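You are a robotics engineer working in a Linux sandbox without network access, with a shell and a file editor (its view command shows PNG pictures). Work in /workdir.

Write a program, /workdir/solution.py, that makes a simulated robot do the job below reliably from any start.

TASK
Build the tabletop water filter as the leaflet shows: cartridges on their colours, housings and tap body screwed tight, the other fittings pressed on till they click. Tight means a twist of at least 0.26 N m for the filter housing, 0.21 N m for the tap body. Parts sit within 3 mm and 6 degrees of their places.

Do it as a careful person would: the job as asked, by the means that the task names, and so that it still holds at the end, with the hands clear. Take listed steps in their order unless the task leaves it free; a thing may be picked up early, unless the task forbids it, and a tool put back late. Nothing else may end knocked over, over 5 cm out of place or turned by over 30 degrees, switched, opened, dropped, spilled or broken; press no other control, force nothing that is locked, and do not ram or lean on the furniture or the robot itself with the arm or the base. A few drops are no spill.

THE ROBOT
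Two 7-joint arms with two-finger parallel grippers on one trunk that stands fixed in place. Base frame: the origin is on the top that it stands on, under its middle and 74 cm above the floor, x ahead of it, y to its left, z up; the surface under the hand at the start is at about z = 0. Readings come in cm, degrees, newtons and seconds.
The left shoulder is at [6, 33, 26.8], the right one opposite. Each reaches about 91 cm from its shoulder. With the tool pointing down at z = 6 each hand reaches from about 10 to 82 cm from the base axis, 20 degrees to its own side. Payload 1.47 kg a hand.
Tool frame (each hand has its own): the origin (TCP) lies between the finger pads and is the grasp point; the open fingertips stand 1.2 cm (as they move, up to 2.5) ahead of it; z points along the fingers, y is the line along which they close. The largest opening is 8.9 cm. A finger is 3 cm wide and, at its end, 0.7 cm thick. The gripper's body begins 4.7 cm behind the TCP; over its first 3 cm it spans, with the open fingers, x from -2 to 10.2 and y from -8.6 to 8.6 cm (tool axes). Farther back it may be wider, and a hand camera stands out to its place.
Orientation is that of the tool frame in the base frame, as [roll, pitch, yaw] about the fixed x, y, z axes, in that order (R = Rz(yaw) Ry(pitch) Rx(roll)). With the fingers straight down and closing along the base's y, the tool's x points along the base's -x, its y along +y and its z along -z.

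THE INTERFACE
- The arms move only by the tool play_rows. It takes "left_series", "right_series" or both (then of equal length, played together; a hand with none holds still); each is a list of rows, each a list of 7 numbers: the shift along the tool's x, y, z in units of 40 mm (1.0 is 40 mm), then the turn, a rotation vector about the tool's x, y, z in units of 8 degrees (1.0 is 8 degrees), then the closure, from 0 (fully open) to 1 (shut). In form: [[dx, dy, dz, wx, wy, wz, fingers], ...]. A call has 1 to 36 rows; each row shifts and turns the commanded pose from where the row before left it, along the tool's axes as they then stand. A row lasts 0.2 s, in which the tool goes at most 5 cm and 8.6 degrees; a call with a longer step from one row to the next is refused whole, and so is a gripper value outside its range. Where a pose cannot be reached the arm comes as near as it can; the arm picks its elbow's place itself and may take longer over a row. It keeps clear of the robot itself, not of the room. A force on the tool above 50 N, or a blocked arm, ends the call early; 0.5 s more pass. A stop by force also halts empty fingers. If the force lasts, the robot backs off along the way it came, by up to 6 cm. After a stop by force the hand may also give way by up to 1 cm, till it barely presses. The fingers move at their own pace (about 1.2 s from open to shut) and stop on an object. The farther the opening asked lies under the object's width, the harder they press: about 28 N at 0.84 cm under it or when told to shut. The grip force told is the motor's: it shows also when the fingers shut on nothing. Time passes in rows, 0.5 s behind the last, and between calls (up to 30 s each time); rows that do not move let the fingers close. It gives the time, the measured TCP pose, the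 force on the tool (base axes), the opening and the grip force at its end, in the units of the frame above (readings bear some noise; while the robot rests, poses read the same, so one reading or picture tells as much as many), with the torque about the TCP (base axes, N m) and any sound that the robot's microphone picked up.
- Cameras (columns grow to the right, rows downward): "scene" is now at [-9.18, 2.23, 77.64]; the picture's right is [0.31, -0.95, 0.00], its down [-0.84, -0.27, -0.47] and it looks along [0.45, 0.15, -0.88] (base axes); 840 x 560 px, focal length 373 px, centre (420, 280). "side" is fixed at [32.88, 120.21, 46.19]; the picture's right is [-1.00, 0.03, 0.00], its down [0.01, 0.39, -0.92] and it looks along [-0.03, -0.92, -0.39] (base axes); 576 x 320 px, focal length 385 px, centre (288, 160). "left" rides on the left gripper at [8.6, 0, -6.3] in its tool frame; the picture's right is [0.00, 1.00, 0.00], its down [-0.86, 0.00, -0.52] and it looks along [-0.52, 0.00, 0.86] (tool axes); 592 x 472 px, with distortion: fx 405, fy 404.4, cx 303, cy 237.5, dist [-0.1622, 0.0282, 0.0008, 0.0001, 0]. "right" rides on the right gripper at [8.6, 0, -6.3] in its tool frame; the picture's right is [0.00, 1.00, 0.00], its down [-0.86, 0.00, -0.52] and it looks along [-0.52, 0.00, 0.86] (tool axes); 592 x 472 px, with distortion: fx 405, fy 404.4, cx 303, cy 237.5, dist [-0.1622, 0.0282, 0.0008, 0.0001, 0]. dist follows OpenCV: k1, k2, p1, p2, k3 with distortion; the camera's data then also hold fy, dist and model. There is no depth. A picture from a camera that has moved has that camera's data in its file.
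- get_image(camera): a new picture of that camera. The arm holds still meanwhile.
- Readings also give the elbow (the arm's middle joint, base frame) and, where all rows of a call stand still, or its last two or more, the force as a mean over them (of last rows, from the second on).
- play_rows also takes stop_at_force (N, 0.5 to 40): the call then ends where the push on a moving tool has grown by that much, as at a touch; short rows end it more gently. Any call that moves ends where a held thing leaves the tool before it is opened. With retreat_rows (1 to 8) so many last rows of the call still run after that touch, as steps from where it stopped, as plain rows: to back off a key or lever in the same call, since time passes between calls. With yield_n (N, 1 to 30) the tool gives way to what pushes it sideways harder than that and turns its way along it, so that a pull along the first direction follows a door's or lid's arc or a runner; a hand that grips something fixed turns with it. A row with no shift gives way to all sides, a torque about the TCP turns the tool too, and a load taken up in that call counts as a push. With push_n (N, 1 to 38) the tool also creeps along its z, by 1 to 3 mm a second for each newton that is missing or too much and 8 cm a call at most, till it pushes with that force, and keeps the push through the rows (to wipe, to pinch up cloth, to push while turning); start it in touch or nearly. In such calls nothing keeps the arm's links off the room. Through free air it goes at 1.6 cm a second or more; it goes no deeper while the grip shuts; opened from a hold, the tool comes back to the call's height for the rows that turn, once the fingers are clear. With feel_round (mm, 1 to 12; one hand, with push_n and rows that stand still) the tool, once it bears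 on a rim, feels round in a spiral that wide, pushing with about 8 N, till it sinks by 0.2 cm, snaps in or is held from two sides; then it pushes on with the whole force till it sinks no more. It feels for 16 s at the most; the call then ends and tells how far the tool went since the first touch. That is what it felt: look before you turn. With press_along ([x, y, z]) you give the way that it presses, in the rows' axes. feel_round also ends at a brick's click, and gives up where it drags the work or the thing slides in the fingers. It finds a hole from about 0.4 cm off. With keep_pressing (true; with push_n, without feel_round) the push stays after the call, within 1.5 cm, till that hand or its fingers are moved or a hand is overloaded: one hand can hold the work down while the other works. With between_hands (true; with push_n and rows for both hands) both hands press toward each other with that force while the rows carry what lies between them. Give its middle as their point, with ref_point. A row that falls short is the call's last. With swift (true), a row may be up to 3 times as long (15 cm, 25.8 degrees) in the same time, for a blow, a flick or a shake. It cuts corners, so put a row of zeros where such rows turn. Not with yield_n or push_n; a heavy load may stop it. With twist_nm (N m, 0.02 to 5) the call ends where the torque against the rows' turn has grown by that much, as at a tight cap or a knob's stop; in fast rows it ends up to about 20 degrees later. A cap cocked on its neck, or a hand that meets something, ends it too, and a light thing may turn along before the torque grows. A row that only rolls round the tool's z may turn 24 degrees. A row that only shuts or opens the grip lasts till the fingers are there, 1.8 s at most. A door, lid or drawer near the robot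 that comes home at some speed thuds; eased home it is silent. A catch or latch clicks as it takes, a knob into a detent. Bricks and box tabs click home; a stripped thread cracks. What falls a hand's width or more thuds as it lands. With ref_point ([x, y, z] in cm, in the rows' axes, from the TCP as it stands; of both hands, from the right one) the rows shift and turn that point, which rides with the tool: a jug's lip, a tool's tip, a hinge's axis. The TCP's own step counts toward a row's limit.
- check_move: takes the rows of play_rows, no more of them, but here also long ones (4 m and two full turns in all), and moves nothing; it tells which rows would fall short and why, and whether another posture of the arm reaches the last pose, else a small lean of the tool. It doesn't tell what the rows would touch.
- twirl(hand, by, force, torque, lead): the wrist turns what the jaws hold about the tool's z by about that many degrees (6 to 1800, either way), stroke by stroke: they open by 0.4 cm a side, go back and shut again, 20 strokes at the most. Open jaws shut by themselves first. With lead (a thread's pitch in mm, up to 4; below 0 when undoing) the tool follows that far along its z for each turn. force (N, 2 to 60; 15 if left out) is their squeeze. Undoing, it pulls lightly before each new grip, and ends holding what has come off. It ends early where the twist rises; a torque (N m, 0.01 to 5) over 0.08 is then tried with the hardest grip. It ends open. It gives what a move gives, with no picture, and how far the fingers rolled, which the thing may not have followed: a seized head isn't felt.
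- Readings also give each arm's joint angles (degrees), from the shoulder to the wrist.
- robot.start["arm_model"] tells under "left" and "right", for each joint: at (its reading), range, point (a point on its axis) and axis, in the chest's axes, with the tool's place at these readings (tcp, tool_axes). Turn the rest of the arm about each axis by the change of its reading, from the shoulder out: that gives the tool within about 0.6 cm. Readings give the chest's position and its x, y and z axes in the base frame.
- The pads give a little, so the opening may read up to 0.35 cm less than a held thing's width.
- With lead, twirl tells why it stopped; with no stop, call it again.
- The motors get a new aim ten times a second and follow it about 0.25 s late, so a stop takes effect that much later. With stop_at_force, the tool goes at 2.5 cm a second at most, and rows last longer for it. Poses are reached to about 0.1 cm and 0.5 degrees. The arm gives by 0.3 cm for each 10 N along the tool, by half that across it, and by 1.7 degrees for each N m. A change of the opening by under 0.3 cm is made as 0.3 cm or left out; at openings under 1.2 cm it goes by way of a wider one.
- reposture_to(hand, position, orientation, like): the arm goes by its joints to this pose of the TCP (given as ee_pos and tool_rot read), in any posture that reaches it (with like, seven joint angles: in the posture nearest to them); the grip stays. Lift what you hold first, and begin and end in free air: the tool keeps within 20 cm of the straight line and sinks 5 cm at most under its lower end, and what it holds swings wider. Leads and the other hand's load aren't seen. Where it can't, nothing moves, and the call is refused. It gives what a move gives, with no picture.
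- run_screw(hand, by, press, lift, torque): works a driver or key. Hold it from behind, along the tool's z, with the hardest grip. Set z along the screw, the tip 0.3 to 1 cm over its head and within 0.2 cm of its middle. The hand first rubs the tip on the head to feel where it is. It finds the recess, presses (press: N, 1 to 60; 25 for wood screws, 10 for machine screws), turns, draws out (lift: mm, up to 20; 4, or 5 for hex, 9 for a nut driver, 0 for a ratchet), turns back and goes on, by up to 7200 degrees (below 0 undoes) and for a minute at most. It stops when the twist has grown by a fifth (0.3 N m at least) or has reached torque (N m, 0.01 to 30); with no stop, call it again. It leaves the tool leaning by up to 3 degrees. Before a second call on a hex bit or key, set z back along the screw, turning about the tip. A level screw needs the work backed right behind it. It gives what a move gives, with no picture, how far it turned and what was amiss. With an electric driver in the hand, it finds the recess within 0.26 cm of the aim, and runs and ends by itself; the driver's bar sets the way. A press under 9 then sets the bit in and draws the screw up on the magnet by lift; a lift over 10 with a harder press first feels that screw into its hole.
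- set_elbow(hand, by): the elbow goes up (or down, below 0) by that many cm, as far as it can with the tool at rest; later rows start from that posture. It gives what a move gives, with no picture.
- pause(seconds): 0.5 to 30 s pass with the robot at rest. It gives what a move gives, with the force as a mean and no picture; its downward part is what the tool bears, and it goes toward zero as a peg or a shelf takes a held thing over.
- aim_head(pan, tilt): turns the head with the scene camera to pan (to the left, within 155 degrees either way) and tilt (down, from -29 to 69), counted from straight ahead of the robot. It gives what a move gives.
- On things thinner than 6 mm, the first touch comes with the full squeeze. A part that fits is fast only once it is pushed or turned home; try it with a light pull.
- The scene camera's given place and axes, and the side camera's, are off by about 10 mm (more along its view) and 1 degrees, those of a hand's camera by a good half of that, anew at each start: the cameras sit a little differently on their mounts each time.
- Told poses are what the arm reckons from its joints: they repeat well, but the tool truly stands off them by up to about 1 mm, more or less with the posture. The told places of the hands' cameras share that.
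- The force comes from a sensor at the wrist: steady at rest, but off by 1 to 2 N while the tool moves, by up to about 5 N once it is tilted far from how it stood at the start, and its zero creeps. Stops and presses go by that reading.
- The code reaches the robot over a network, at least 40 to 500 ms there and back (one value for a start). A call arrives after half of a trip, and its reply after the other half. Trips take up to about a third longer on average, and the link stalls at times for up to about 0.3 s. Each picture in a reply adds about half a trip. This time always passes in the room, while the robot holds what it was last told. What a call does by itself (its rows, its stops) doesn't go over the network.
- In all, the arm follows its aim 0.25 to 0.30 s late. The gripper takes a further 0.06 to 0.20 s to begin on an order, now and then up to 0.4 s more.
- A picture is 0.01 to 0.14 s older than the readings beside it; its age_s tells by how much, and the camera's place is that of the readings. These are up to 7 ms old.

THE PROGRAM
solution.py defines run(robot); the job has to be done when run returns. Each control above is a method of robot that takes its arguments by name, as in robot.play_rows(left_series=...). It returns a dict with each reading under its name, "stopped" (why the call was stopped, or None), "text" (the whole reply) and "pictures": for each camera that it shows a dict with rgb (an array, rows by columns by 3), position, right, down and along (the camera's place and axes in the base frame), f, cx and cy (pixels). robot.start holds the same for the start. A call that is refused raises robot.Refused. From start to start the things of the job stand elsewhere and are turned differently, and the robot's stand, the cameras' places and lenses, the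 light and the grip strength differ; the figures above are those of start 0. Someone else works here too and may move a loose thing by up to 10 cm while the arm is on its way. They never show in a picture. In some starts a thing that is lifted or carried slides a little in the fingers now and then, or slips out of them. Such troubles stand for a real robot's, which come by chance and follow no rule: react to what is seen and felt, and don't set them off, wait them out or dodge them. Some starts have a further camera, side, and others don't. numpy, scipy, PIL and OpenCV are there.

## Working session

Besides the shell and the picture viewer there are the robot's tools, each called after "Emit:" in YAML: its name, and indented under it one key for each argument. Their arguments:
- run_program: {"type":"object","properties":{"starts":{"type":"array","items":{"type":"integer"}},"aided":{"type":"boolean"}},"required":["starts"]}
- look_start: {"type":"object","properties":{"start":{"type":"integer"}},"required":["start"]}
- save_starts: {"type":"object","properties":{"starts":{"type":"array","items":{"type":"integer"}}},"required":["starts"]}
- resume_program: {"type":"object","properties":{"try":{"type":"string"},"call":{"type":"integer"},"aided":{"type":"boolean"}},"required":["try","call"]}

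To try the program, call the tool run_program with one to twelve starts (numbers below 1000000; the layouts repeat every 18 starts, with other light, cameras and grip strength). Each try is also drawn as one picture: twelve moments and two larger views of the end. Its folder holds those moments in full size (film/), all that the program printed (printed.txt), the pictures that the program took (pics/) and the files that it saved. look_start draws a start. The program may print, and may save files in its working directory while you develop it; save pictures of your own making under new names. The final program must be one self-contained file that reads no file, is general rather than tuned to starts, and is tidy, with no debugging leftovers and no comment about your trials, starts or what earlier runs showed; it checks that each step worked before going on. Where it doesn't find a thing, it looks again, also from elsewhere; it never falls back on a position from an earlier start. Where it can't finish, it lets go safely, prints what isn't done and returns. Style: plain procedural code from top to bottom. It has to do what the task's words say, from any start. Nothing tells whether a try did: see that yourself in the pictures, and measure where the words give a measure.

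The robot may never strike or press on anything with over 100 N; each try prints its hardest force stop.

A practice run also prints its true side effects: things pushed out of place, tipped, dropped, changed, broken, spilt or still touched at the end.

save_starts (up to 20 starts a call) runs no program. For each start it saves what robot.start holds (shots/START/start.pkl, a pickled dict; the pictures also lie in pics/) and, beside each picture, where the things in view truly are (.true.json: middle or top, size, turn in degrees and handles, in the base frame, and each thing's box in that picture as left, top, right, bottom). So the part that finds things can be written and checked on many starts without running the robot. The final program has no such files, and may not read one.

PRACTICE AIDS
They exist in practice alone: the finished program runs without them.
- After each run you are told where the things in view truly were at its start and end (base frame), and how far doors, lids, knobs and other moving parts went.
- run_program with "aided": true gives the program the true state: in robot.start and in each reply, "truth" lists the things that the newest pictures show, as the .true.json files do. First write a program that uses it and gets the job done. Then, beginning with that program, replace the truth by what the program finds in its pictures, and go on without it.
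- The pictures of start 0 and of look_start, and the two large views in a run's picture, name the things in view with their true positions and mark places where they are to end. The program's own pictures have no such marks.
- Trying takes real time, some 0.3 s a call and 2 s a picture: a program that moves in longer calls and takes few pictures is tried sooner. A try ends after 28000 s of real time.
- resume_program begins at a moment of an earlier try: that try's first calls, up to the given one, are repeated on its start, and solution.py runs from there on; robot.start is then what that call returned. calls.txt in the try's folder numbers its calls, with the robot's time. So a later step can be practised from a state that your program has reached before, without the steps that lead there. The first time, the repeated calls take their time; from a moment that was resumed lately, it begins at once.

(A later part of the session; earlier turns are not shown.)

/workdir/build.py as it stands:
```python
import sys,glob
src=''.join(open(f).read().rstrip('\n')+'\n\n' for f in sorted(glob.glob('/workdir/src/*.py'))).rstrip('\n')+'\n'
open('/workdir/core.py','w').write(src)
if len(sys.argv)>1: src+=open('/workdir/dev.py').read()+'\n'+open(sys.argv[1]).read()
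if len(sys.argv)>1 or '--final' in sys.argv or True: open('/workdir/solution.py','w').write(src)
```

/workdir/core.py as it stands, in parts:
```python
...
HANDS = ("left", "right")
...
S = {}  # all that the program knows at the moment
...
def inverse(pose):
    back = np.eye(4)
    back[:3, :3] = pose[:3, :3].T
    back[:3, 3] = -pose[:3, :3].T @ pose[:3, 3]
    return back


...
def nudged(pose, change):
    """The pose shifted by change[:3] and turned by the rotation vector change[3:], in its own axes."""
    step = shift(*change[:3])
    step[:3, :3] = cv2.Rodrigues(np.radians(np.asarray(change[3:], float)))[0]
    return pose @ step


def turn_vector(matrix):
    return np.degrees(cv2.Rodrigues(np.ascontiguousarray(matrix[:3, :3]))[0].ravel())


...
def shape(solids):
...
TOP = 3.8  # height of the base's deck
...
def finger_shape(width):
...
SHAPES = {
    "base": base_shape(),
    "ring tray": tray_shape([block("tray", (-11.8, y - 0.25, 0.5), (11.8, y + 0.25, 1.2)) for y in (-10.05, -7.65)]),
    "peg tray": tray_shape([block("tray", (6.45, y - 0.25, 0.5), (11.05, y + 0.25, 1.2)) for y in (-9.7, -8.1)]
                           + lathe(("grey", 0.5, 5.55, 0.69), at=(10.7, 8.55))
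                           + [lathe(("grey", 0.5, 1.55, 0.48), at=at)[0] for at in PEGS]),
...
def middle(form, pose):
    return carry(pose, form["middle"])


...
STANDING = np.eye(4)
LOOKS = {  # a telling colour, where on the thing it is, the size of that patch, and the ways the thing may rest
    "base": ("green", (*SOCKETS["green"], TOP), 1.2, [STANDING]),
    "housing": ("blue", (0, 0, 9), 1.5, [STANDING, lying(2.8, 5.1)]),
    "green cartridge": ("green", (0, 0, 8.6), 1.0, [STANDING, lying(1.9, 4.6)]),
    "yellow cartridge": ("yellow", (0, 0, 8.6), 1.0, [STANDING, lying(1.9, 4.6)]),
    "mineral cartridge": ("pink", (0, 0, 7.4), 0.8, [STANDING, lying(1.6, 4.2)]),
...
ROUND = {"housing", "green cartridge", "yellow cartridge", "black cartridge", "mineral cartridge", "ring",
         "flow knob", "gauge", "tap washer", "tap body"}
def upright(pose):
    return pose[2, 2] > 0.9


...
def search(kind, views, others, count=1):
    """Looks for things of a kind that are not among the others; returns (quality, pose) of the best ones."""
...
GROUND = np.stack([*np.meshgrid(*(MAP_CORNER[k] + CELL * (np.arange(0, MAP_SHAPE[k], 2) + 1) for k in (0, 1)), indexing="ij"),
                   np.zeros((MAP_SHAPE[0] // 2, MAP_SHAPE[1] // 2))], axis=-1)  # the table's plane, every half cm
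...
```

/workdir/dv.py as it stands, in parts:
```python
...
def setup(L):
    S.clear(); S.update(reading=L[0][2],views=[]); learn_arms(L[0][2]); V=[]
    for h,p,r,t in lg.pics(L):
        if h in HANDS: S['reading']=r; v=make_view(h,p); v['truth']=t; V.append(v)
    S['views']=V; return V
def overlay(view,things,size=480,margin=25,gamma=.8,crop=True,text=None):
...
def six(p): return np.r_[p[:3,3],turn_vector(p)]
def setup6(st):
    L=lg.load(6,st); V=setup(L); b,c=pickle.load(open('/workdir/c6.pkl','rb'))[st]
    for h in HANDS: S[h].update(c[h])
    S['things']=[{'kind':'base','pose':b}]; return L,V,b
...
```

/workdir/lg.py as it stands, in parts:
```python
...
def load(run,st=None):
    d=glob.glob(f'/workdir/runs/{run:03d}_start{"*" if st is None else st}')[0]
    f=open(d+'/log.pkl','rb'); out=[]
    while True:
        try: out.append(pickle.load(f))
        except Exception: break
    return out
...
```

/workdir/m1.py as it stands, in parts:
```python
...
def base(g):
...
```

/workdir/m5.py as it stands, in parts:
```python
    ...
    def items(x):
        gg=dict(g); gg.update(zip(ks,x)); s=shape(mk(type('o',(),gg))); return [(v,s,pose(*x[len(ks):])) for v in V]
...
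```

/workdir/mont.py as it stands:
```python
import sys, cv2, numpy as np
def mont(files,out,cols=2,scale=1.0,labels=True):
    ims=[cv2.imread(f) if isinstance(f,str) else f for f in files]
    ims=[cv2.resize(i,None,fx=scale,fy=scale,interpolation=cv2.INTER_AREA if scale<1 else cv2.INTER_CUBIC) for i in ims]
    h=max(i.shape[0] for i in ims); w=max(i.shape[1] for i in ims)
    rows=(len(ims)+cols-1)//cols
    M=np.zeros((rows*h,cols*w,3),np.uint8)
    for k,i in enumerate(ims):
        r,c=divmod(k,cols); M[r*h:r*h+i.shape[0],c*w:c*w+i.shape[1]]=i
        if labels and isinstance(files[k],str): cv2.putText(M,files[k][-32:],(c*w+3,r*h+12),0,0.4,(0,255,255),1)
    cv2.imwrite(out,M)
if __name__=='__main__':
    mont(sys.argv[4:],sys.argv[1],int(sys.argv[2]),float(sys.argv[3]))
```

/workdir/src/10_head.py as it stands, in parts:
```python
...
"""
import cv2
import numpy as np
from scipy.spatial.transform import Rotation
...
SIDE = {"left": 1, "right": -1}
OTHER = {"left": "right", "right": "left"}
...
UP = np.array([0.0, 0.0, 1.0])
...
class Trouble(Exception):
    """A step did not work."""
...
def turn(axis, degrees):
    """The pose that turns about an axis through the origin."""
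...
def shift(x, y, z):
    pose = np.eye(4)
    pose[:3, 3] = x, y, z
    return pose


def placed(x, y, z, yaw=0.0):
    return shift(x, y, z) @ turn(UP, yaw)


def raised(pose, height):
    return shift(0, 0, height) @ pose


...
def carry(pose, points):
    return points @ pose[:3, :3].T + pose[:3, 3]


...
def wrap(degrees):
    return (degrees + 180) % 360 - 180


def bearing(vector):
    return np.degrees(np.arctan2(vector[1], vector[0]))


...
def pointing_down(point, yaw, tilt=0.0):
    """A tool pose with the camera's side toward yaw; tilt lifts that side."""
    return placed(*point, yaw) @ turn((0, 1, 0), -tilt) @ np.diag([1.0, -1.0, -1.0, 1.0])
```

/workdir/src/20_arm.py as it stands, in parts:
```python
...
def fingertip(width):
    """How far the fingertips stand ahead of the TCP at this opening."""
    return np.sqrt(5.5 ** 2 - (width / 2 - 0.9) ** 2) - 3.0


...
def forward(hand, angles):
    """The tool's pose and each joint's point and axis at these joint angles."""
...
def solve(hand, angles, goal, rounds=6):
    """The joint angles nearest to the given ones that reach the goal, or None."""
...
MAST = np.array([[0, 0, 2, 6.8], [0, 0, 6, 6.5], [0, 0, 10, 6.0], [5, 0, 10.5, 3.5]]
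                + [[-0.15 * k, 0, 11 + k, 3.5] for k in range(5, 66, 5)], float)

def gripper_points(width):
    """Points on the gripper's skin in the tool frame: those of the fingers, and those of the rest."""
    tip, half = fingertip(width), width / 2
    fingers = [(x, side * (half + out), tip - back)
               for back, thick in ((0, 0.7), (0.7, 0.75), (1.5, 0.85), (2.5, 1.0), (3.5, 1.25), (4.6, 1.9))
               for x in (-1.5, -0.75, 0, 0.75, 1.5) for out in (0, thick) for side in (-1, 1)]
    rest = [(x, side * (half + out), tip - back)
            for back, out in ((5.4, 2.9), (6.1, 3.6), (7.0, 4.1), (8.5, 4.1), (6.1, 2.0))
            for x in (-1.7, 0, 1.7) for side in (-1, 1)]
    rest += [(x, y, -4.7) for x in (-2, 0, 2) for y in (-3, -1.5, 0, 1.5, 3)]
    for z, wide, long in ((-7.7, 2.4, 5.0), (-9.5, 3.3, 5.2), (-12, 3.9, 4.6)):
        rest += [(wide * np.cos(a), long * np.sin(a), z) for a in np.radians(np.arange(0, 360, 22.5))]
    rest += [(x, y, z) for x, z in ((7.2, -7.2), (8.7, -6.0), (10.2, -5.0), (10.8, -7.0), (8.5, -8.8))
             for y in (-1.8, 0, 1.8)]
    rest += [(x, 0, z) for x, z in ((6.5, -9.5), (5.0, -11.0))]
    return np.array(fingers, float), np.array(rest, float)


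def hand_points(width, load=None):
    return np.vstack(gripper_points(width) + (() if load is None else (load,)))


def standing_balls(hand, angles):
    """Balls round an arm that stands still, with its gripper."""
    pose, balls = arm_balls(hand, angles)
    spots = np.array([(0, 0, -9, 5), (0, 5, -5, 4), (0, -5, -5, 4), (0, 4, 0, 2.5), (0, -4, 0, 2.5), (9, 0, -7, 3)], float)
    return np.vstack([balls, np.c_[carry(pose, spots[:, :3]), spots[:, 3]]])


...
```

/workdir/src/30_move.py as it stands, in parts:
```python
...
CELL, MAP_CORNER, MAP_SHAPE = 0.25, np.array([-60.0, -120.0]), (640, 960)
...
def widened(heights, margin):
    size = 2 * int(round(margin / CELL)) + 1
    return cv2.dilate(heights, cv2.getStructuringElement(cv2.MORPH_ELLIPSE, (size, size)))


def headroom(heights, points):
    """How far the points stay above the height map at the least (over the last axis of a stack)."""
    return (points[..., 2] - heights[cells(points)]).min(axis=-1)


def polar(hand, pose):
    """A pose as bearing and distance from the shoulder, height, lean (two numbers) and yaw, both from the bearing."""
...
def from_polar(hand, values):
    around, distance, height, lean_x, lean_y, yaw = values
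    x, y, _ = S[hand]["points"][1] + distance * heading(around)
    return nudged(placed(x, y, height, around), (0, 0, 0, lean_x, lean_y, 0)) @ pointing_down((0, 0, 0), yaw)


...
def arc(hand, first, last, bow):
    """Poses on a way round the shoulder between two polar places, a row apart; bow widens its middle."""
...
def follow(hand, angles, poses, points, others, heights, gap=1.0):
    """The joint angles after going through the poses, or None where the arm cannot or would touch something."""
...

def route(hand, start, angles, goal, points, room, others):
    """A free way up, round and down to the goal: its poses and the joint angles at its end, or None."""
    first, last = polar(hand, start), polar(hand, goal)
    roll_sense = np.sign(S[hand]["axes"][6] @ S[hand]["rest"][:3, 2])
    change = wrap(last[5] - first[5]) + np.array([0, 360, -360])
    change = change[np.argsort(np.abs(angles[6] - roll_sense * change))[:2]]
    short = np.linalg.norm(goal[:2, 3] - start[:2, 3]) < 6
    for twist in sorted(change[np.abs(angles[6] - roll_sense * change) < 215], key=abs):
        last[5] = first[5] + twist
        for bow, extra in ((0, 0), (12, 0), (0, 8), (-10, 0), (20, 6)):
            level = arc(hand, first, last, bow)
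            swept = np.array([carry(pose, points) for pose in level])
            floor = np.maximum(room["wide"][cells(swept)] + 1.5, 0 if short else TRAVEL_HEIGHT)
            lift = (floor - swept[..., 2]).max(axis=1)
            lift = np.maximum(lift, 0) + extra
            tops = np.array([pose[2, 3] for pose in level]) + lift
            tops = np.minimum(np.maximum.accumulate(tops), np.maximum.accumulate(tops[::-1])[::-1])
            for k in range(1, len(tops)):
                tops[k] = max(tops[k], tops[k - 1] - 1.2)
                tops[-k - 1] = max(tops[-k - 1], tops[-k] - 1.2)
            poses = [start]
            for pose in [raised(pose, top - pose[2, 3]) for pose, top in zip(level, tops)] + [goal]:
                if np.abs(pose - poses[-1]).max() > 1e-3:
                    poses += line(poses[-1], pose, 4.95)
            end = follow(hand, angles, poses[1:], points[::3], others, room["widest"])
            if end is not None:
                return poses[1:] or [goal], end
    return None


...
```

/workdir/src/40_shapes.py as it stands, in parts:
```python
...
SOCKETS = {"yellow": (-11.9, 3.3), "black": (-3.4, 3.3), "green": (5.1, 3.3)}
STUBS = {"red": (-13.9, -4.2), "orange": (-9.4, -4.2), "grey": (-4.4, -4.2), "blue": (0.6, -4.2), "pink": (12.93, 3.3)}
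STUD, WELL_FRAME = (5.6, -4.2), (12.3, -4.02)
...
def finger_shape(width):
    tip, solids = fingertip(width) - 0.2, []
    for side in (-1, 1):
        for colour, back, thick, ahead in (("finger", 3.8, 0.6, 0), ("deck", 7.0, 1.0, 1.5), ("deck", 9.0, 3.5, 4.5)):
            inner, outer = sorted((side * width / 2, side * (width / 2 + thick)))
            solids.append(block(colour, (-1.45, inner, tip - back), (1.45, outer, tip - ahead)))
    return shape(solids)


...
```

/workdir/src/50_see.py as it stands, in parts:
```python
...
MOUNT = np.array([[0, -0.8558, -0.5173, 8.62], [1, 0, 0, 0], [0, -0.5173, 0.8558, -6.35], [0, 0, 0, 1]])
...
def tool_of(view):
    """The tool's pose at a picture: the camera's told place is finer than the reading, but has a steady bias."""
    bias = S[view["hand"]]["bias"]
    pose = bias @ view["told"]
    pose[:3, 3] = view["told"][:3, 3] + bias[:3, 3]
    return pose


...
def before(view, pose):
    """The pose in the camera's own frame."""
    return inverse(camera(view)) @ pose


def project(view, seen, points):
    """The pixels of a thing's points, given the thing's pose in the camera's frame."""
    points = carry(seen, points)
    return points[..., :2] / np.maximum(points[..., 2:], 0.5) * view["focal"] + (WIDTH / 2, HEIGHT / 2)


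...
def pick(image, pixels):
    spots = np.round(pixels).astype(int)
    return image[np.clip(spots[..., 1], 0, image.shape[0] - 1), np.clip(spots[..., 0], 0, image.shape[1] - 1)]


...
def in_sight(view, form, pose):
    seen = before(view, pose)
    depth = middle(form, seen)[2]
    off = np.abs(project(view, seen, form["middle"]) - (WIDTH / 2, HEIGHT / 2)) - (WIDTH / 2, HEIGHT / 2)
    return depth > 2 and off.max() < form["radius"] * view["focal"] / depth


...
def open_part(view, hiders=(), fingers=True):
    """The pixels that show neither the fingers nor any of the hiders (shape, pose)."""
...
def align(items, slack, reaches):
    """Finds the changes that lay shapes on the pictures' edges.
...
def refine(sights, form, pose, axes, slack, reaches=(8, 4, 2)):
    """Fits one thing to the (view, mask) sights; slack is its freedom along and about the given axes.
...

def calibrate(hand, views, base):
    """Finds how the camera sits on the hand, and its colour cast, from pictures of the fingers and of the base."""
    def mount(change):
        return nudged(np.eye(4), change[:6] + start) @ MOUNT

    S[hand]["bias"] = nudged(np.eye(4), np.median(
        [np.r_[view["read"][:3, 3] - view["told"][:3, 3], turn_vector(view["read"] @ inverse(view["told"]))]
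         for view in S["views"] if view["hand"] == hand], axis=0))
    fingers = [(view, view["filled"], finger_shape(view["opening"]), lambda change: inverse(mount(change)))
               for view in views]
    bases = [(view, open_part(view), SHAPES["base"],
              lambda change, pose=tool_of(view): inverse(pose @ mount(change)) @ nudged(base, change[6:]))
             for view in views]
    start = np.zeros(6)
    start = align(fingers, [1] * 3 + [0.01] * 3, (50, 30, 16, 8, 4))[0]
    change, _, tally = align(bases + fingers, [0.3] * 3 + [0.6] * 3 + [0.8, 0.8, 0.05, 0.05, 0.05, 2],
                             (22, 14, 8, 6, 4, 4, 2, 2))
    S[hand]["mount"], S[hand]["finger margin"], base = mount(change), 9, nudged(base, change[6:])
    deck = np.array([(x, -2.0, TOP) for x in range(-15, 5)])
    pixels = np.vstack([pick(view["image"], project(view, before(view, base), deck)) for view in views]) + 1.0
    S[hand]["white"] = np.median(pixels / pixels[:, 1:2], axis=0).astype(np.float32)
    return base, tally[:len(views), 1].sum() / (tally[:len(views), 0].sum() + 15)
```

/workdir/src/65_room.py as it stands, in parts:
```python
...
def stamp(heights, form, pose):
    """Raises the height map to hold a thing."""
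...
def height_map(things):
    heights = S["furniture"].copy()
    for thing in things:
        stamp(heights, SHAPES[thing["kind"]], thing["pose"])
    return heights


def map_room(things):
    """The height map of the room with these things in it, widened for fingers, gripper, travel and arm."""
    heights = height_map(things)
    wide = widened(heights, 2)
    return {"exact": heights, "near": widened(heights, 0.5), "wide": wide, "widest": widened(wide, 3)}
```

View /workdir/v/a.png

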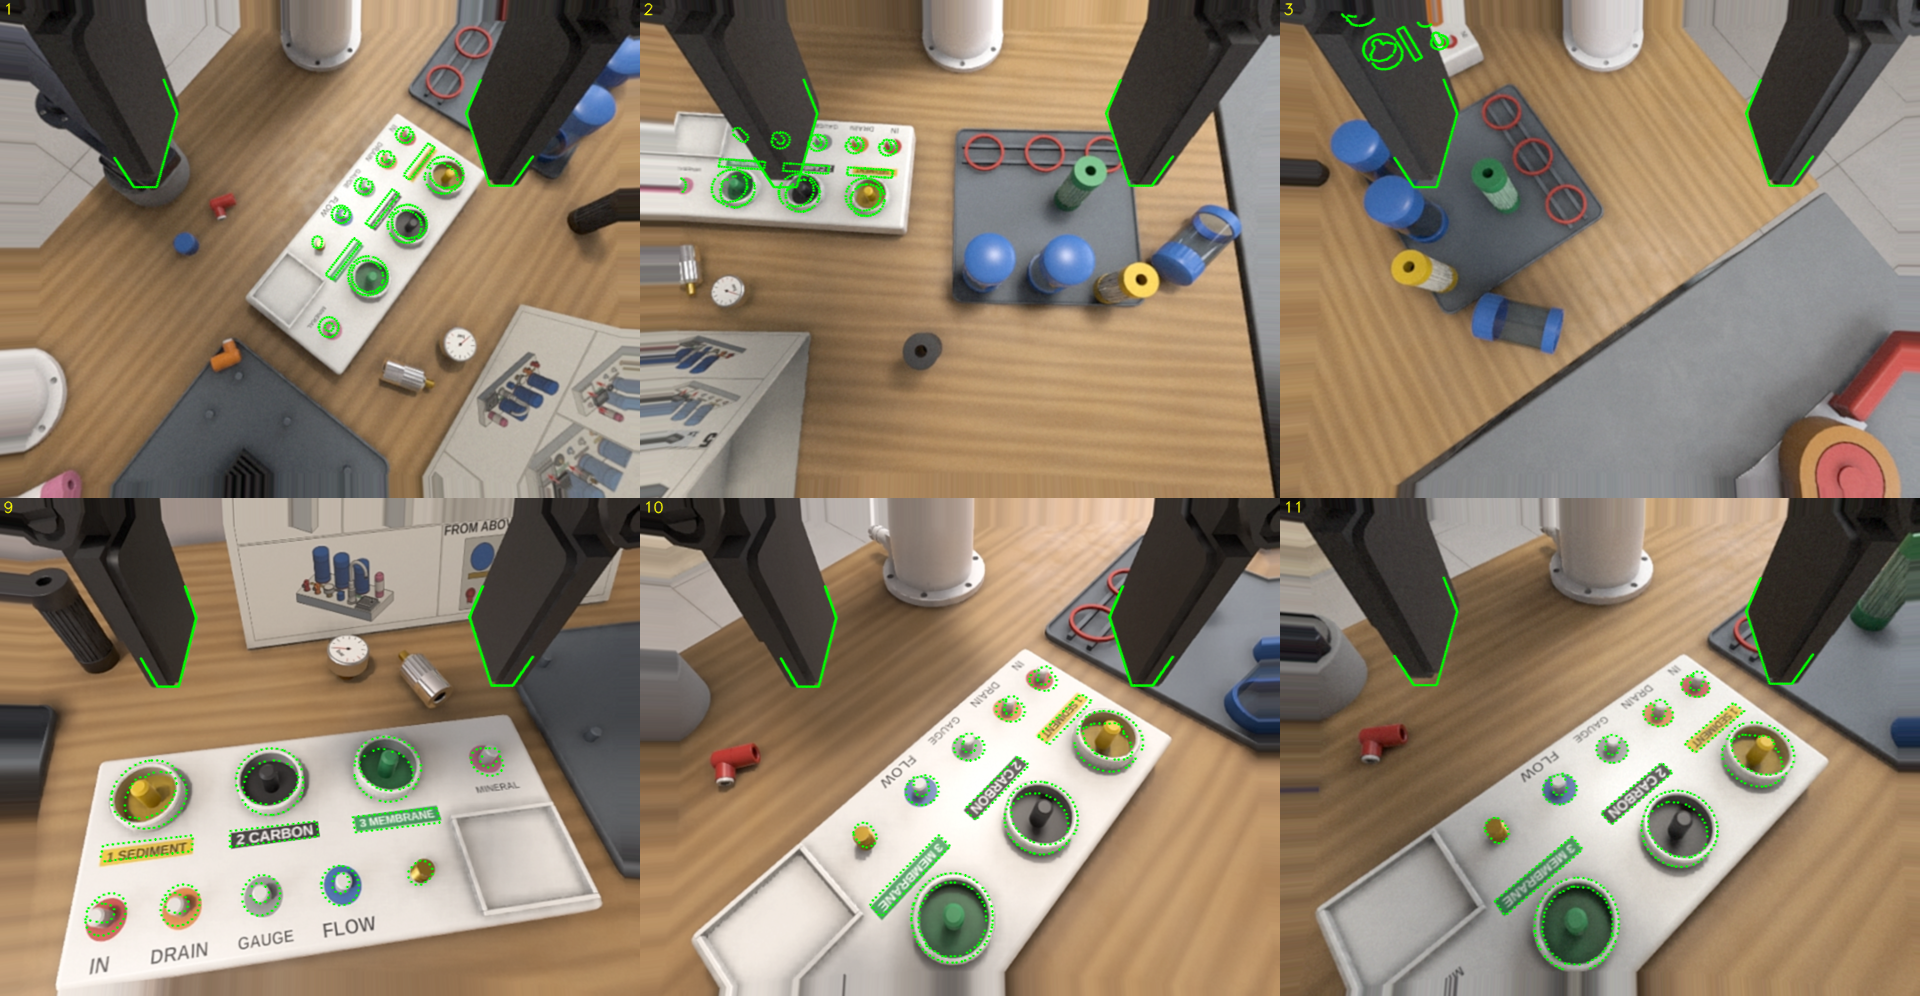

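```bash
cd /workdir; python3 - <<'EOF'
s=open('/workdir/src/50_see.py').read()
a=s.index('def calibrate(')
s=s[:a]+'''def calibrate(hand, views, base):
    """Finds how the camera sits on the hand, and its colour cast, from pictures of the fingers and of the base."""
    def mount(change):
        return nudged(np.eye(4), change[:6] + start) @ MOUNT

    S[hand]["bias"] = nudged(np.eye(4), np.median(
        [np.r_[view["read"][:3, 3] - view["told"][:3, 3], turn_vector(view["read"] @ inverse(view["told"]))]
         for view in views], axis=0))
    fingers = [(view, view["filled"], finger_shape(view["opening"]), lambda change: inverse(mount(change)))
               for view in views[-4:]]
    bases = [(view, open_part(view), SHAPES["base"],
              lambda change, pose=tool_of(view): inverse(pose @ mount(change)) @ nudged(base, change[6:]))
             for view in views if in_sight(view, SHAPES["base"], base)]
    start = np.zeros(6)
    start = align(fingers, [1] * 3 + [0.01] * 3, (50, 30, 16, 8, 4))[0]
    change, _, tally = align(bases + fingers, [0.3] * 3 + [1.0] * 3 + [0.8, 0.8, 0.05, 0.05, 0.05, 2],
                             (22, 14, 10, 8, 6, 4, 4, 2, 2))
    S[hand]["mount"], S[hand]["finger margin"], base = mount(change), 9, nudged(base, change[6:])
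    deck = np.array([(x, -2.0, TOP) for x in range(-15, 5)])
    pixels = np.vstack([pick(view["image"], project(view, before(view, base), deck)) for view in views[-3:]]) + 1.0
    S[hand]["white"] = np.median(pixels / pixels[:, 1:2], axis=0).astype(np.float32)
    return base, tally[:len(bases), 1].sum() / (tally[:len(bases), 0].sum() + 15)
'''
open('/workdir/src/50_see.py','w').write(s)
EOF
python3 build.py; cat > t7.py <<'EOF'
from dv import *
C={}; ims=[]
for st in range(12):
    L=lg.load(6,st); V=setup(L); S['table']=np.ones(GROUND.shape[:2],bool)
    (q,b),=search('base',V[:8],[])
    b1,q1=calibrate('right',[v for v in V if v['hand']=='right'],b); b2,q2=calibrate('left',[v for v in V if v['hand']=='left'],b1)
    C[st]=(b2,{h:{k:S[h][k] for k in ('mount','bias','white','finger margin')} for h in HANDS})
    fq=[]
    for v in (V[9],V[12]):
        p,q,sp=refine([(v,v['filled'])],finger_shape(v['opening']),tool_of(v),tool_of(v),[.3,.3,.01,.01,.01,2],(8,4,2)); fq+=[six(inverse(tool_of(v))@p)[[0,1,5]].round(2),round(q,2)]
    print(st,'%.2f %.2f'%(q1,q2),six(inverse(b1)@b2)[[0,1,2,5]].round(2),*fq)
pickle.dump(C,open('c6.pkl','wb'))
EOF
time python3 t7.py
```

```text
0 0.74 0.74 [-0.01  0.03  0.03  0.06] [ 0.01 -0.   -0.04] 0.57 [ 0.01 -0.   -0.01] 0.58
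1 0.70 0.75 [-0.04 -0.05  0.04 -0.02] [-0.01 -0.   -0.2 ] 0.42 [ 0.01 -0.01 -0.09] 0.49
2 0.68 0.67 [-0.06 -0.   -0.04 -0.1 ] [0.   0.   0.07] 0.55 [-0.   -0.    0.05] 0.46
3 0.75 0.78 [ 0.02  0.03  0.02 -0.01] [ 0.    0.   -0.04] 0.46 [0.   0.   0.07] 0.54
4 0.67 0.73 [-0.14  0.01  0.13  0.11] [0.01 0.   0.17] 0.45 [ 0.26 -0.   -0.28] 0.5
5 0.73 0.65 [ 0.13 -0.06 -0.16 -0.06] [ 0.01  0.   -0.03] 0.52 [-0. -0. -0.] 0.51
6 0.72 0.70 [ 0.02 -0.06 -0.1   0.1 ] [ 0.01 -0.   -0.13] 0.58 [ 0.01 -0.01 -0.12] 0.46
7 0.70 0.68 [-0.06  0.    0.05  0.11] [ 0.01 -0.   -0.02] 0.59 [ 0.17 -0.   -1.55] 0.41
8 0.68 0.68 [-0.01 -0.07 -0.    0.19] [0.   0.01 0.04] 0.42 [ 0.25 -0.01 -0.09] 0.45
9 0.66 0.70 [ 0.01 -0.    0.04 -0.04] [ 0.01 -0.   -0.2 ] 0.5 [-0. -0. -0.] 0.44
10 0.74 0.76 [-0.01  0.04 -0.02  0.08] [0.28 0.   0.29] 0.36 [0.24 0.01 0.01] 0.37
11 0.66 0.73 [ 0.13 -0.01  0.03 -0.11] [0.02 0.01 0.12] 0.47 [0.25 0.   0.02] 0.47
real	0m40.708s
user	0m41.528s
sys	0m0.497s
```

```bash
cd /workdir; cat > t9.py <<'EOF'
from dv import *
ims=[]
for st,k in ((10,9),(10,12),(7,12),(4,12),(0,12),(3,12)):
    L,V,b=setup6(st); v=V[k]; ims.append(overlay(v,[(finger_shape(v['opening']),tool_of(v))],900,gamma=.5,text=str(st))); print(st,v['opening'],b[2,3].round(2))
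mont(ims,'v/a.png',2)
EOF
rm -f v/*.png; python3 t9.py
```

```text
10 8.88 0.0
10 8.88 0.0
7 8.89 -0.01
4 8.88 -0.02
0 8.89 -0.01
3 8.88 -0.01
```

View /workdir/v/a.png

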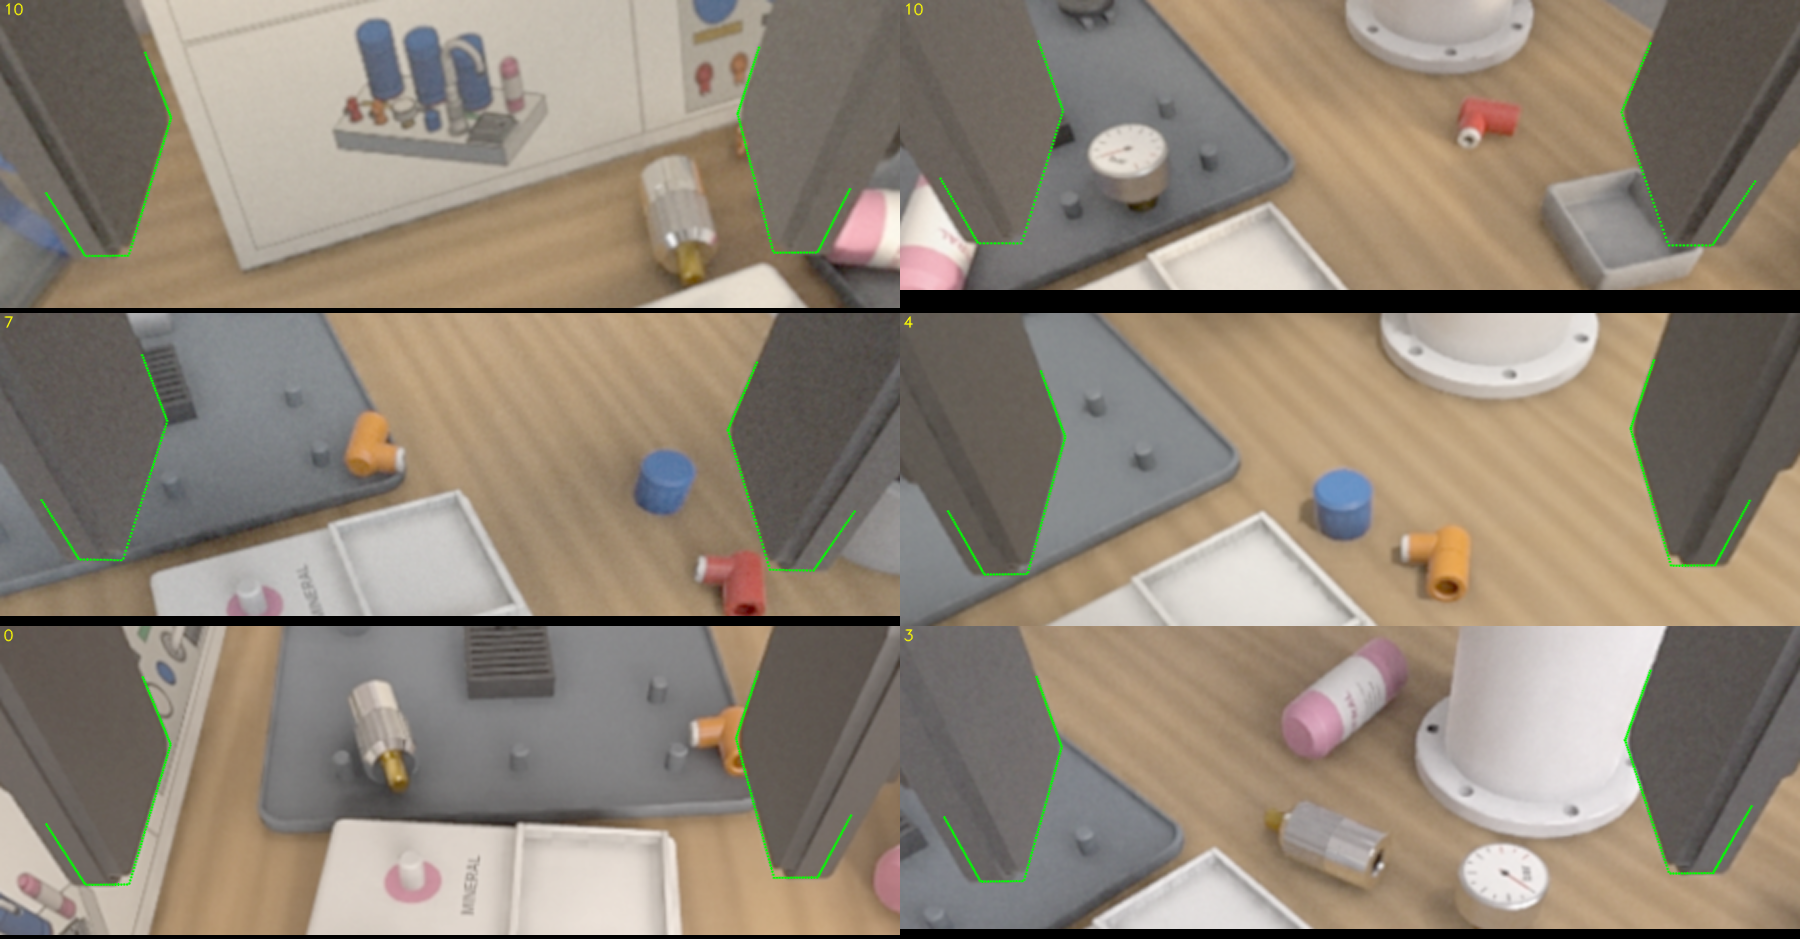

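```bash
cd /workdir; python3 - <<'EOF'
s=open('/workdir/src/40_shapes.py').read()
s=s.replace('''(("finger", 3.8, 0.6, 0), ("deck", 7.0, 1.0, 1.5), ("deck", 9.0, 3.5, 4.5))''','''(("finger", 3.8, 0.72, 0), ("deck", 7.0, 1.1, 0.9), ("deck", 9.0, 3.5, 4.5))''')
open('/workdir/src/40_shapes.py','w').write(s)
s=open('/workdir/src/20_arm.py').read()
s=s.replace('''def gripper_points(width):''','''@lru_cache(maxsize=200)
def gripper_points(width):''')
open('/workdir/src/20_arm.py','w').write(s)
s=open('/workdir/src/10_head.py').read()
s=s.replace('''import cv2
''','''from functools import lru_cache

import cv2
''')
open('/workdir/src/10_head.py','w').write(s)
s=open('/workdir/src/65_room.py').read()
a=s.index('def map_room(')
s=s[:a]+'''def map_room(things):
    """The height map of the room with these things in it, as it is and with wider and wider margins."""
    heights = height_map(things)
    wide = widened(heights, 2)
    return {"exact": heights, "tight": widened(heights, 0.25), "near": widened(heights, 0.5),
            "roomy": widened(heights, 1.0), "wide": wide, "widest": widened(wide, 3)}
'''
open('/workdir/src/65_room.py','w').write(s)
EOF
cat > src/70_plan.py <<'EOF'

# ---------------------------------------------------------------- planning a move

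ALL_ROUND = range(0, 360, 15)
CARTRIDGE = [(ALL_ROUND, (0, 0), 3.8, (6.4, 7.4), (5.5, 7.0, 4.0))]
ELBOW = [((90, 270), (0, 0), 1.8, (1.0, 1.8), (1.5, 2.0)), ((0, 180), (0, -0.5), 2.8, (1.0,), (1.7, 2.1))]
HOLDS = {  # yaws of the tool, middle and width of the hold, heights of the fingertips from above and from the side
    "ring": [(ALL_ROUND, (0, 0), 5.6, (-0.3, 0.1), ())],
    "yellow cartridge": CARTRIDGE, "black cartridge": CARTRIDGE, "green cartridge": CARTRIDGE,
    "housing": [(ALL_ROUND, (0, 0), 5.6, (7.0, 8.0), (6.0, 7.5, 4.5))],
    "drip well": [((0, 180), (0, 0), 5.6, (0.7,), ()), ((90, 270), (0, 0), 6.6, (0.7,), ())],
    "tap washer": [(ALL_ROUND, (0, 0), 3.8, (-0.15, 0.1), ())],
    "mineral cartridge": [(ALL_ROUND, (0, 0), 3.2, (5.2, 6.2), (4.5, 6.0, 3.0))],
    "drip grid": [(ALL_ROUND, (2.1, 0), 1.3, (1.7,), ())],
    "tap body": [(ALL_ROUND, (0, 0), 2.8, (2.4, 3.1), (2.5, 3.3))],
    "flow knob": [(ALL_ROUND, (0, 0), 2.8, (0.6, 1.1), (1.0,))],
    "gauge": [(ALL_ROUND, (0, 0), 4.0, (1.7, 2.2), (2.5,))],
    "orange elbow": ELBOW, "red elbow": ELBOW,
    "spout": [((0, 180), (0.7, 0), 1.2, (6.0,), ())],
}
SCREWED = {"housing": 0.26, "tap body": 0.21}  # the least twist, in N m


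def grasps(kind, tilts):
    """The ways to hold a thing with the tool tilted off its axis: (cost, width, the tool's pose in its frame)."""
    found = []
    for yaws, centre, width, tips, sides in HOLDS[kind]:
        for tilt in tilts:
            sin, cos = abs(np.sin(np.radians(tilt))), np.cos(np.radians(tilt))
            if abs(tilt) <= 30:
                places = [(rank, 0.75 * (tilt != 0), tip + 1.5 * sin) for rank, tip in enumerate(tips)]
            else:
                dips = sorted({min(width / 2, 2.2, 0.9 if kind.endswith("elbow") else 9) - 0.2, 0.7}, reverse=True)
                places = [(rank + deep, dip - 1.5 * abs(cos), height)
                          for rank, height in enumerate(sides) for deep, dip in enumerate(dips)]
            for cost, past, height in places:
                pose = pointing_down((np.sign(tilt) * past, 0, height), 0, tilt) @ shift(0, 0, -fingertip(width))
                found += [(cost, width, placed(*centre, 0, yaw) @ pose) for yaw in yaws]
    return found


def lean(pose):
    return np.degrees(np.arccos(np.clip(-pose[2, 2], -1, 1)))


def crowding(pose, width, gap, room, own):
    """A cost for how close the gripper comes to things as it opens by gap a side; None where it would touch one."""
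    if lean(pose) > 76 or abs(pose[2, 1]) > 0.55:
        return None
    shut, opened = gripper_points(width), gripper_points(width + 2 * gap)
    fingers, rest = (carry(pose, np.vstack(pair)) for pair in zip(shut, opened))
    if headroom(room["tight"], fingers) < 0.08 or min(headroom(room["near"], rest), headroom(own, rest)) < 0.4:
        return None
    return 2.0 * (headroom(room["roomy"], fingers) < 0) + 2.0 * (headroom(room["roomy"], rest) < 1)


def own_map(kind, pose):
    heights = np.zeros(MAP_SHAPE, np.float32)
    stamp(heights, SHAPES[kind], pose)
    return widened(heights, 0.5)


def posture(hand, pose, width, room):
    """Joint angles that put the tool at the pose, clear of the robot and the room; or None."""
    rest, (around, distance, *_) = S[hand]["parked"], polar(hand, pose)
    if distance > 84:
        return None
    angles = rest.copy()
    angles[0] += np.sign(S[hand]["axes"][0][2]) * (around - polar(hand, forward(hand, rest)[0])[0])
    for goal in (from_polar(hand, polar(hand, pose) * (1, 1, 1, 0.5, 0.5, 0)), from_polar(hand, polar(hand, pose) * (1, 1, 1, 1, 1, 0))):
        angles = solve(hand, angles, goal, 12)
        if angles is None:
            return None
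    angles[6] = wrap(angles[6] + turn_vector(inverse(forward(hand, angles)[0]) @ pose)[2] * roll_sense(hand))
    others = np.vstack([MAST, standing_balls(OTHER[hand], S[OTHER[hand]]["parked"])])
    return follow(hand, angles, [pose], hand_points(width)[::3], others, room["widest"]) if abs(angles[6]) < 166 else None


def strain(hand, pose):
    """A cost for reaching very far or very near, for leaning, and for the camera on the shoulder's side."""
    _, distance, _, lean_x, lean_y, yaw = polar(hand, pose)
    return max(distance - 62, 0) / 3 + max(24 - distance, 0) / 3 + abs(yaw) / 120 + max(lean_y, 0) / 15 + abs(lean_x) / 30


def ways_to_hold(kind, pose, tilts, gaps, room):
    """The grasps that have room at this pose of a thing: dicts with cost, width, gap and grasp."""
    own, ways = own_map(kind, pose), []
    for cost, width, grasp in grasps(kind, tilts):
        for rank, gap in enumerate(gaps):
            crowded = crowding(pose @ grasp, width, gap, room, own)
            if crowded is not None:
                ways.append({"cost": cost + crowded + 2 * rank + 8 * abs((pose @ grasp)[2, 1]),
                             "width": width, "gap": gap, "grasp": grasp})
                break
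    return ways


def release_pose(goal, way):
    """A thin thing is let go just above its place, so that the fingertips stay clear."""
    lowest = carry(way["grasp"], gripper_points(way["width"])[0])[:, 2].min()
    return raised(goal, max(0.15 - lowest, 0)) if upright(goal) else goal


def ways_to_put(kind, goal, way, hand, yaws, room, own, swing=0):
    """The poses, turned by one of the yaws, in which a hand with this grasp can leave a thing; the best first."""
    options = []
    for yaw in yaws:
        pose = placed(*goal[:3, 3], yaw) @ shift(*-goal[:3, 3]) @ release_pose(goal, way)
        costs = [crowding(pose @ turn(UP, part) @ way["grasp"], way["width"], 0.35, room, own)
                 for part in np.arange(-swing, swing + 1, 15)]
        if None not in costs:
            options.append((np.mean(costs) + strain(hand, pose @ way["grasp"]), yaw, pose))
    for _, _, pose in sorted(options, key=lambda option: option[:2]):
        angles = posture(hand, pose @ way["grasp"], way["width"], room)
        if angles is not None and abs(angles[6]) + swing < 166:
            yield pose


def free_spots(hand, taker, point, room):
    """Bare places on the table that both hands reach well; the best first."""
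    free = cv2.distanceTransform((S["bare"] & (room["exact"][::2, ::2] < 0.1)).astype(np.uint8), cv2.DIST_L2, 5)[::4, ::4] / 2
    spots = GROUND[::4, ::4]
    cost = np.linalg.norm(spots - point, axis=2) / 15 + np.maximum(10 - free, 0) + np.maximum(18 - spots[..., 0], 0) / 3
    for who in (hand, taker):
        distance = np.linalg.norm((spots - S[who]["points"][1])[..., :2], axis=2)
        cost += np.maximum(distance - 55, 0) / 3 + np.maximum(30 - distance, 0) / 2
    cost[free < 4.5] = np.inf
    for _ in range(8):
        best = np.unravel_index(cost.argmin(), cost.shape)
        if np.isfinite(cost[best]):
            yield spots[best]
        cost[np.linalg.norm(spots - spots[best], axis=2) < 7] = np.inf


def has_route(hand, thing, way, goal, room):
    """Whether the arm finds a way from its park to the thing, and with the thing to the goal."""
    others = np.vstack([MAST, standing_balls(OTHER[hand], S[OTHER[hand]]["parked"])])
    angles, at = S[hand]["parked"], thing["pose"] @ way["grasp"]
    there = route(hand, forward(hand, angles)[0], angles, at, hand_points(way["width"] + 2 * way["gap"]), room, others)
    load = hand_points(way["width"], carry(inverse(way["grasp"]), SHAPES[thing["kind"]]["points"][::3]))
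    return there is not None and route(hand, at, there[1], goal @ way["grasp"], load, room, others) is not None


def picks(thing, ways, hand, room, banned):
    """Those of the ways that a hand can take; the best first."""
    for way in sorted(ways, key=lambda way: way["cost"] + strain(hand, thing["pose"] @ way["grasp"])):
        at = thing["pose"] @ way["grasp"]
        if not any(who == hand and np.linalg.norm(turn_vector(inverse(at) @ pose)) < 25
                   and np.linalg.norm(at[:3, 3] - pose[:3, 3]) < 3 for who, pose in banned):
            if posture(hand, at, way["width"] + 2 * way["gap"], room) is not None:
                yield way


def plan(thing, goal, banned):
    """The next move of a thing: to its place if a hand can do that, or else to a free spot to be gripped anew."""
    kind, here = thing["kind"], middle(SHAPES[thing["kind"]], thing["pose"])
    room = map_room([other for other in S["things"] if other is not thing])
    yaws, swing = (ALL_ROUND if kind in ROUND else (0,)), (45 if kind in SCREWED else 0)
    hands = sorted(HANDS, key=lambda hand: sum(np.linalg.norm((point - S[hand]["points"][1])[:2]) for point in (here, goal[:3, 3])))
    own, takers = own_map(kind, goal), []
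    for tilts in ((0,),) if swing else ((0,), (15, -15), (30, -30)):
        ways = ways_to_hold(kind, thing["pose"], tilts, (0.8, 0.45), room) if upright(thing["pose"]) else []
        for hand in hands:
            for way in islice(picks(thing, ways, hand, room, banned), 12):
                for pose in islice(ways_to_put(kind, goal, way, hand, yaws, room, own, swing), 3):
                    if has_route(hand, thing, way, pose, room):
                        return {**way, "hand": hand, "goal": pose, "final": True}
        takers = [hand for hand in hands if any(
            next(ways_to_put(kind, goal, {"width": width, "grasp": grasp}, hand, (0,), room, own, swing), None) is not None
            for _, width, grasp in grasps(kind, tilts))]
        if takers:
            break
    if not takers:
        raise Trouble("no hand reaches its place")

    stand = STANDING if upright(thing["pose"]) or thing["pose"][2, 2] > -0.5 else LOOKS[kind][3][-1]
    level = placed(0, 0, -carry(thing["pose"], SHAPES[kind]["points"])[:, 2].min()) @ shift(-here[0], -here[1], 0) @ thing["pose"]
    side_tilts = (45, -45, 60, -60, 70, -70, 35, -35)
    for rest, tilts in ((stand, (0, 15, -15, 30, -30) if upright(thing["pose"]) else side_tilts),
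                        (level, side_tilts + (90, -90, 110, -110, 135, -135))):
        ways = ways_to_hold(kind, thing["pose"], tilts, (0.8, 0.45), room)
        for way in ways:
            way["cost"] += (lean(thing["pose"] @ way["grasp"]) ** 2 + lean(rest @ way["grasp"]) ** 2) / 1200
        ways = [way for way in ways if crowding(shift(20, 0, 0.1) @ rest @ way["grasp"], way["width"], 0.35, EMPTY,
                                                EMPTY["near"]) is not None]
        for hand in sorted(HANDS, key=lambda hand: np.linalg.norm((here - S[hand]["points"][1])[:2])):
            for way in islice(picks(thing, ways, hand, room, banned), 6):
                for spot in free_spots(hand, hand if hand in takers else takers[0], here, room):
                    aside = shift(*spot) @ rest
                    for pose in islice(ways_to_put(kind, aside, way, hand, ALL_ROUND, room, own_map(kind, aside)), 2):
                        if has_route(hand, thing, way, pose, room):
                            return {**way, "hand": hand, "goal": pose, "final": False}
    raise Trouble("no hand finds a way to take it")


EMPTY = dict.fromkeys(("tight", "near", "roomy"), np.zeros(MAP_SHAPE, np.float32))
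EOF
python3 - <<'EOF'
s=open('/workdir/src/10_head.py').read()
s=s.replace('''from functools import lru_cache
''','''from functools import lru_cache
from itertools import islice
''')
open('/workdir/src/10_head.py','w').write(s)
s=open('/workdir/src/30_move.py').read()
s=s.replace('''    roll_sense = np.sign(S[hand]["axes"][6] @ S[hand]["rest"][:3, 2])
''','')
s=s.replace('roll_sense * change','roll_sense(hand) * change')
s=s.replace('''def route(''','''def roll_sense(hand):
    """1 where the last joint turns the tool about its z, -1 where against it."""
    return np.sign(S[hand]["axes"][6] @ S[hand]["rest"][:3, 2])


def route(''')
open('/workdir/src/30_move.py','w').write(s)
EOF
cat > src/90_job.py <<'EOF'

# ---------------------------------------------------------------- the job

def on_deck(at, height=0.0):
    return shift(*at, TOP + height)


STEPS = ([("ring", on_deck(at)) for at in SOCKETS.values()]
         + [(colour + " cartridge", on_deck(at)) for colour, at in SOCKETS.items()]
         + [("housing", on_deck(at, 0.35)) for at in SOCKETS.values()]
         + [("drip well", on_deck(WELL_FRAME)), ("tap washer", on_deck(STUD)), ("mineral cartridge", on_deck(STUBS["pink"])),
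            ("drip grid", on_deck(WELL_FRAME, 0.2)), ("tap body", on_deck(STUD, 0.55)),
            ("flow knob", on_deck(STUBS["blue"])), ("gauge", on_deck(STUBS["grey"])),
            ("orange elbow", on_deck(STUBS["orange"])), ("red elbow", on_deck(STUBS["red"])),
            ("spout", on_deck(STUD, 5.55))])


def park_pose(hand):
    return from_polar(hand, [SIDE[hand] * 70, 36, 36, 0, 0, 0])
EOF
python3 build.py; python3 t7.py | tail -3; python3 t5.py a 0 1 2 3 4 5 > /tmp/o1 & python3 t5.py b 6 7 8 9 10 11 > /tmp/o2; wait; grep '^7' /tmp/o2
cat > t10.py <<'EOF'
from dv import *
import sys
def world(st):
    L,V,b=setup6(st); S.update(pickle.load(open('/tmp/w%d.pkl'%st,'rb')))
    for t in S['things']:
        if st==0 and t['kind']=='black cartridge': t['pose']=placed(35.4,73.8,0)
    for h in HANDS:
        q=np.array(L[0][2][h+'_joint angles'],float)
        for p in arc(h,polar(h,forward(h,q)[0]),polar(h,park_pose(h)),0): q=solve(h,q,p,20)
        S[h]['parked']=q
    return L,V,b
if __name__=='__main__':
  for st in map(int,sys.argv[1:]):
    L,V,b=world(st); line='%d'%st; t0=time.process_time()
    for kind,loc in STEPS:
        c=[t for t in S['things'] if t['kind']==kind and not t.get('done')]; t=c[0]; line+=' |'+kind[:4]; t1=time.process_time()
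        for k in range(4):
            try: w=plan(t,b@loc,[])
            except Trouble as e: line+=' FAIL(%s)'%str(e)[8:14]; t['pose']=b@loc; break
            T1,T2=t['pose']@w['grasp'],w['goal']@w['grasp']
            line+=' '+w['hand'][0]+('%.0f/%.0f'%(lean(T1),lean(T2)) if lean(T1)>2 or lean(T2)>2 else '')+('@%.0f'%bearing((inverse(b)@T2)[:3,0]) if w['final'] and kind.split()[-1] in('body','knob','gauge','elbow') else '')
            t['pose']=w['goal']
            if w['final']: t['pose']=b@loc; break
        else: line+=' LOOP'
        t['done']=True
        if time.process_time()-t1>3: line+='[%.0fs]'%(time.process_time()-t1)
    print(line,'%.0fs'%(time.process_time()-t0),flush=True)
EOF
timeout 400 python3 t10.py 0 1
```

```text
9 0.66 0.69 [ 0.01 -0.    0.03 -0.04] [ 0.02  0.   -0.27] 0.53 [ 0.06 -0.   -0.59] 0.46
10 0.73 0.76 [-0.01  0.04 -0.02  0.09] [0.05 0.   0.22] 0.47 [0.04 0.01 0.25] 0.45
11 0.67 0.74 [ 0.14 -0.01  0.04 -0.09] [0.04 0.02 0.16] 0.51 [ 0.04 -0.    0.13] 0.6
7 |housi 0.70 0.59 0.58 |green 0.74 |yello 0.76 |miner 0.58 |ring 0.82(0.3) 0.75 0.73 |red e 0.67 |orang 0.77 |flow  0.75 |gauge 0.55 |drip  0.77 |black 0.87 |tap w 0.67 |tap b 0.60 |drip  0.64 4s
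0 |ring l |ring l |ring l |yell l |blac l |gree l |hous l30/60 l |hous l55/35 l |hous l |drip r |tap  r30/30 |mine l45/45 l |drip r |tap  FAIL(reache) |flow l15/15@60 |gaug l@-135 |oran FAIL(finds ) |red  FAIL(finds ) |spou l 3s
1 |ring r |ring r |ring r |yell r |blac r |gree l |hous l30/60 l |hous l |hous l |drip r15/15 r |tap  r30/30 |mine r20/70 l |drip r |tap  FAIL(reache) |flow r15/15@-120 |gaug r@-90 |oran FAIL(finds ) |red  FAIL(finds ) |spou r 4s
```

```bash
cd /workdir; cat > t11.py <<'EOF'
from t10 import *
L,V,b=world(0); S['furniture'][:]=0; b=placed(30,0,0,0); S['things']=[{'kind':'base','pose':b}]
import core
for kind,loc in STEPS:
    if kind.split()[-1] in('washer','well','body','knob','gauge','elbow','grid'):
        room=map_room(S['things']); own=own_map(kind,b@loc); print(kind)
        for yaws,centre,width,tips,sides in HOLDS[kind][:1]:
          for tip in sorted(set(tips+((3.6,) if kind=='tap body' else (.6,) if kind=='tap washer' else ()))):
            for tilt in (0,15,-15):
              if tilt and (kind=='tap body' or tip!=tips[-1]): continue
              s=''
              for yaw in range(0,360,15):
                g=placed(*centre,0,yaw)@pointing_down((np.sign(tilt)*.75,0,tip+1.5*abs(np.sin(np.radians(tilt)))),0,tilt)@shift(0,0,-fingertip(width))
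                c=crowding(release_pose(b@loc,{'grasp':g,'width':width})@g,width,.35,room,own); s+=('.' if c is None else str(int(c)))+(' ' if yaw%90==75 else '')
              print('   tip %.1f tilt %3d'%(tip,tilt),s)
    S['things'].append({'kind':kind,'pose':b@loc})
EOF
python3 t11.py
```

```text
drip well
   tip 0.7 tilt   0 02...0 0....2 02...0 000000 
   tip 0.7 tilt  15 0....0 0....2 00.... 000000 
   tip 0.7 tilt -15 00.... 0....2 0....0 000000 
tap washer
   tip -0.1 tilt   0 ...... ...... ...... ...... 
   tip 0.1 tilt   0 ...... ...... ...... ...... 
   tip 0.1 tilt  15 ...... ...... ...... ...... 
   tip 0.1 tilt -15 ...... ...... ...... ...2.. 
   tip 0.6 tilt   0 ...... ...... ...... 2..... 
drip grid
   tip 1.7 tilt   0 222200 00.... 222200 000002 
   tip 1.7 tilt  15 200000 000000 02..00 00002. 
   tip 1.7 tilt -15 02..00 22.... 200000 000000 
tap body
   tip 2.4 tilt   0 ....2. ...... ....00 0002.. 
   tip 3.1 tilt   0 ....02 2222.. ....00 0002.. 
   tip 3.6 tilt   0 ....00 0002.. ....00 0002.. 
flow knob
   tip 0.6 tilt   0 ...... ...... ...... ...... 
   tip 1.1 tilt   0 ...... ...... ...... ...... 
   tip 1.1 tilt  15 ...... ...... ...... ...... 
   tip 1.1 tilt -15 ...... ...... ...... ...... 
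gauge
   tip 1.7 tilt   0 ...... ...... ...2.2 22.... 
   tip 2.2 tilt   0 ...... ...... ...000 000... 
   tip 2.2 tilt  15 ..4000 0004.. ....22 00.... 
   tip 2.2 tilt -15 ...... ...... ..4000 0004.. 
orange elbow
   tip 1.0 tilt   0 ...... ...... ....4. 2..... 
   tip 1.8 tilt   0 ...... ....4. ....42 22222. 
   tip 1.8 tilt  15 ....22 222202 .....4 44.... 
   tip 1.8 tilt -15 ...... ...... ....22 222202 
red elbow
   tip 1.0 tilt   0 ...... ...... ..422. 2..... 
   tip 1.8 tilt   0 ...... ..4... ..2000 004... 
   tip 1.8 tilt  15 .22220 0002.. ...222 22.... 
   tip 1.8 tilt -15 ...... ...... .22220 0002.. 
```

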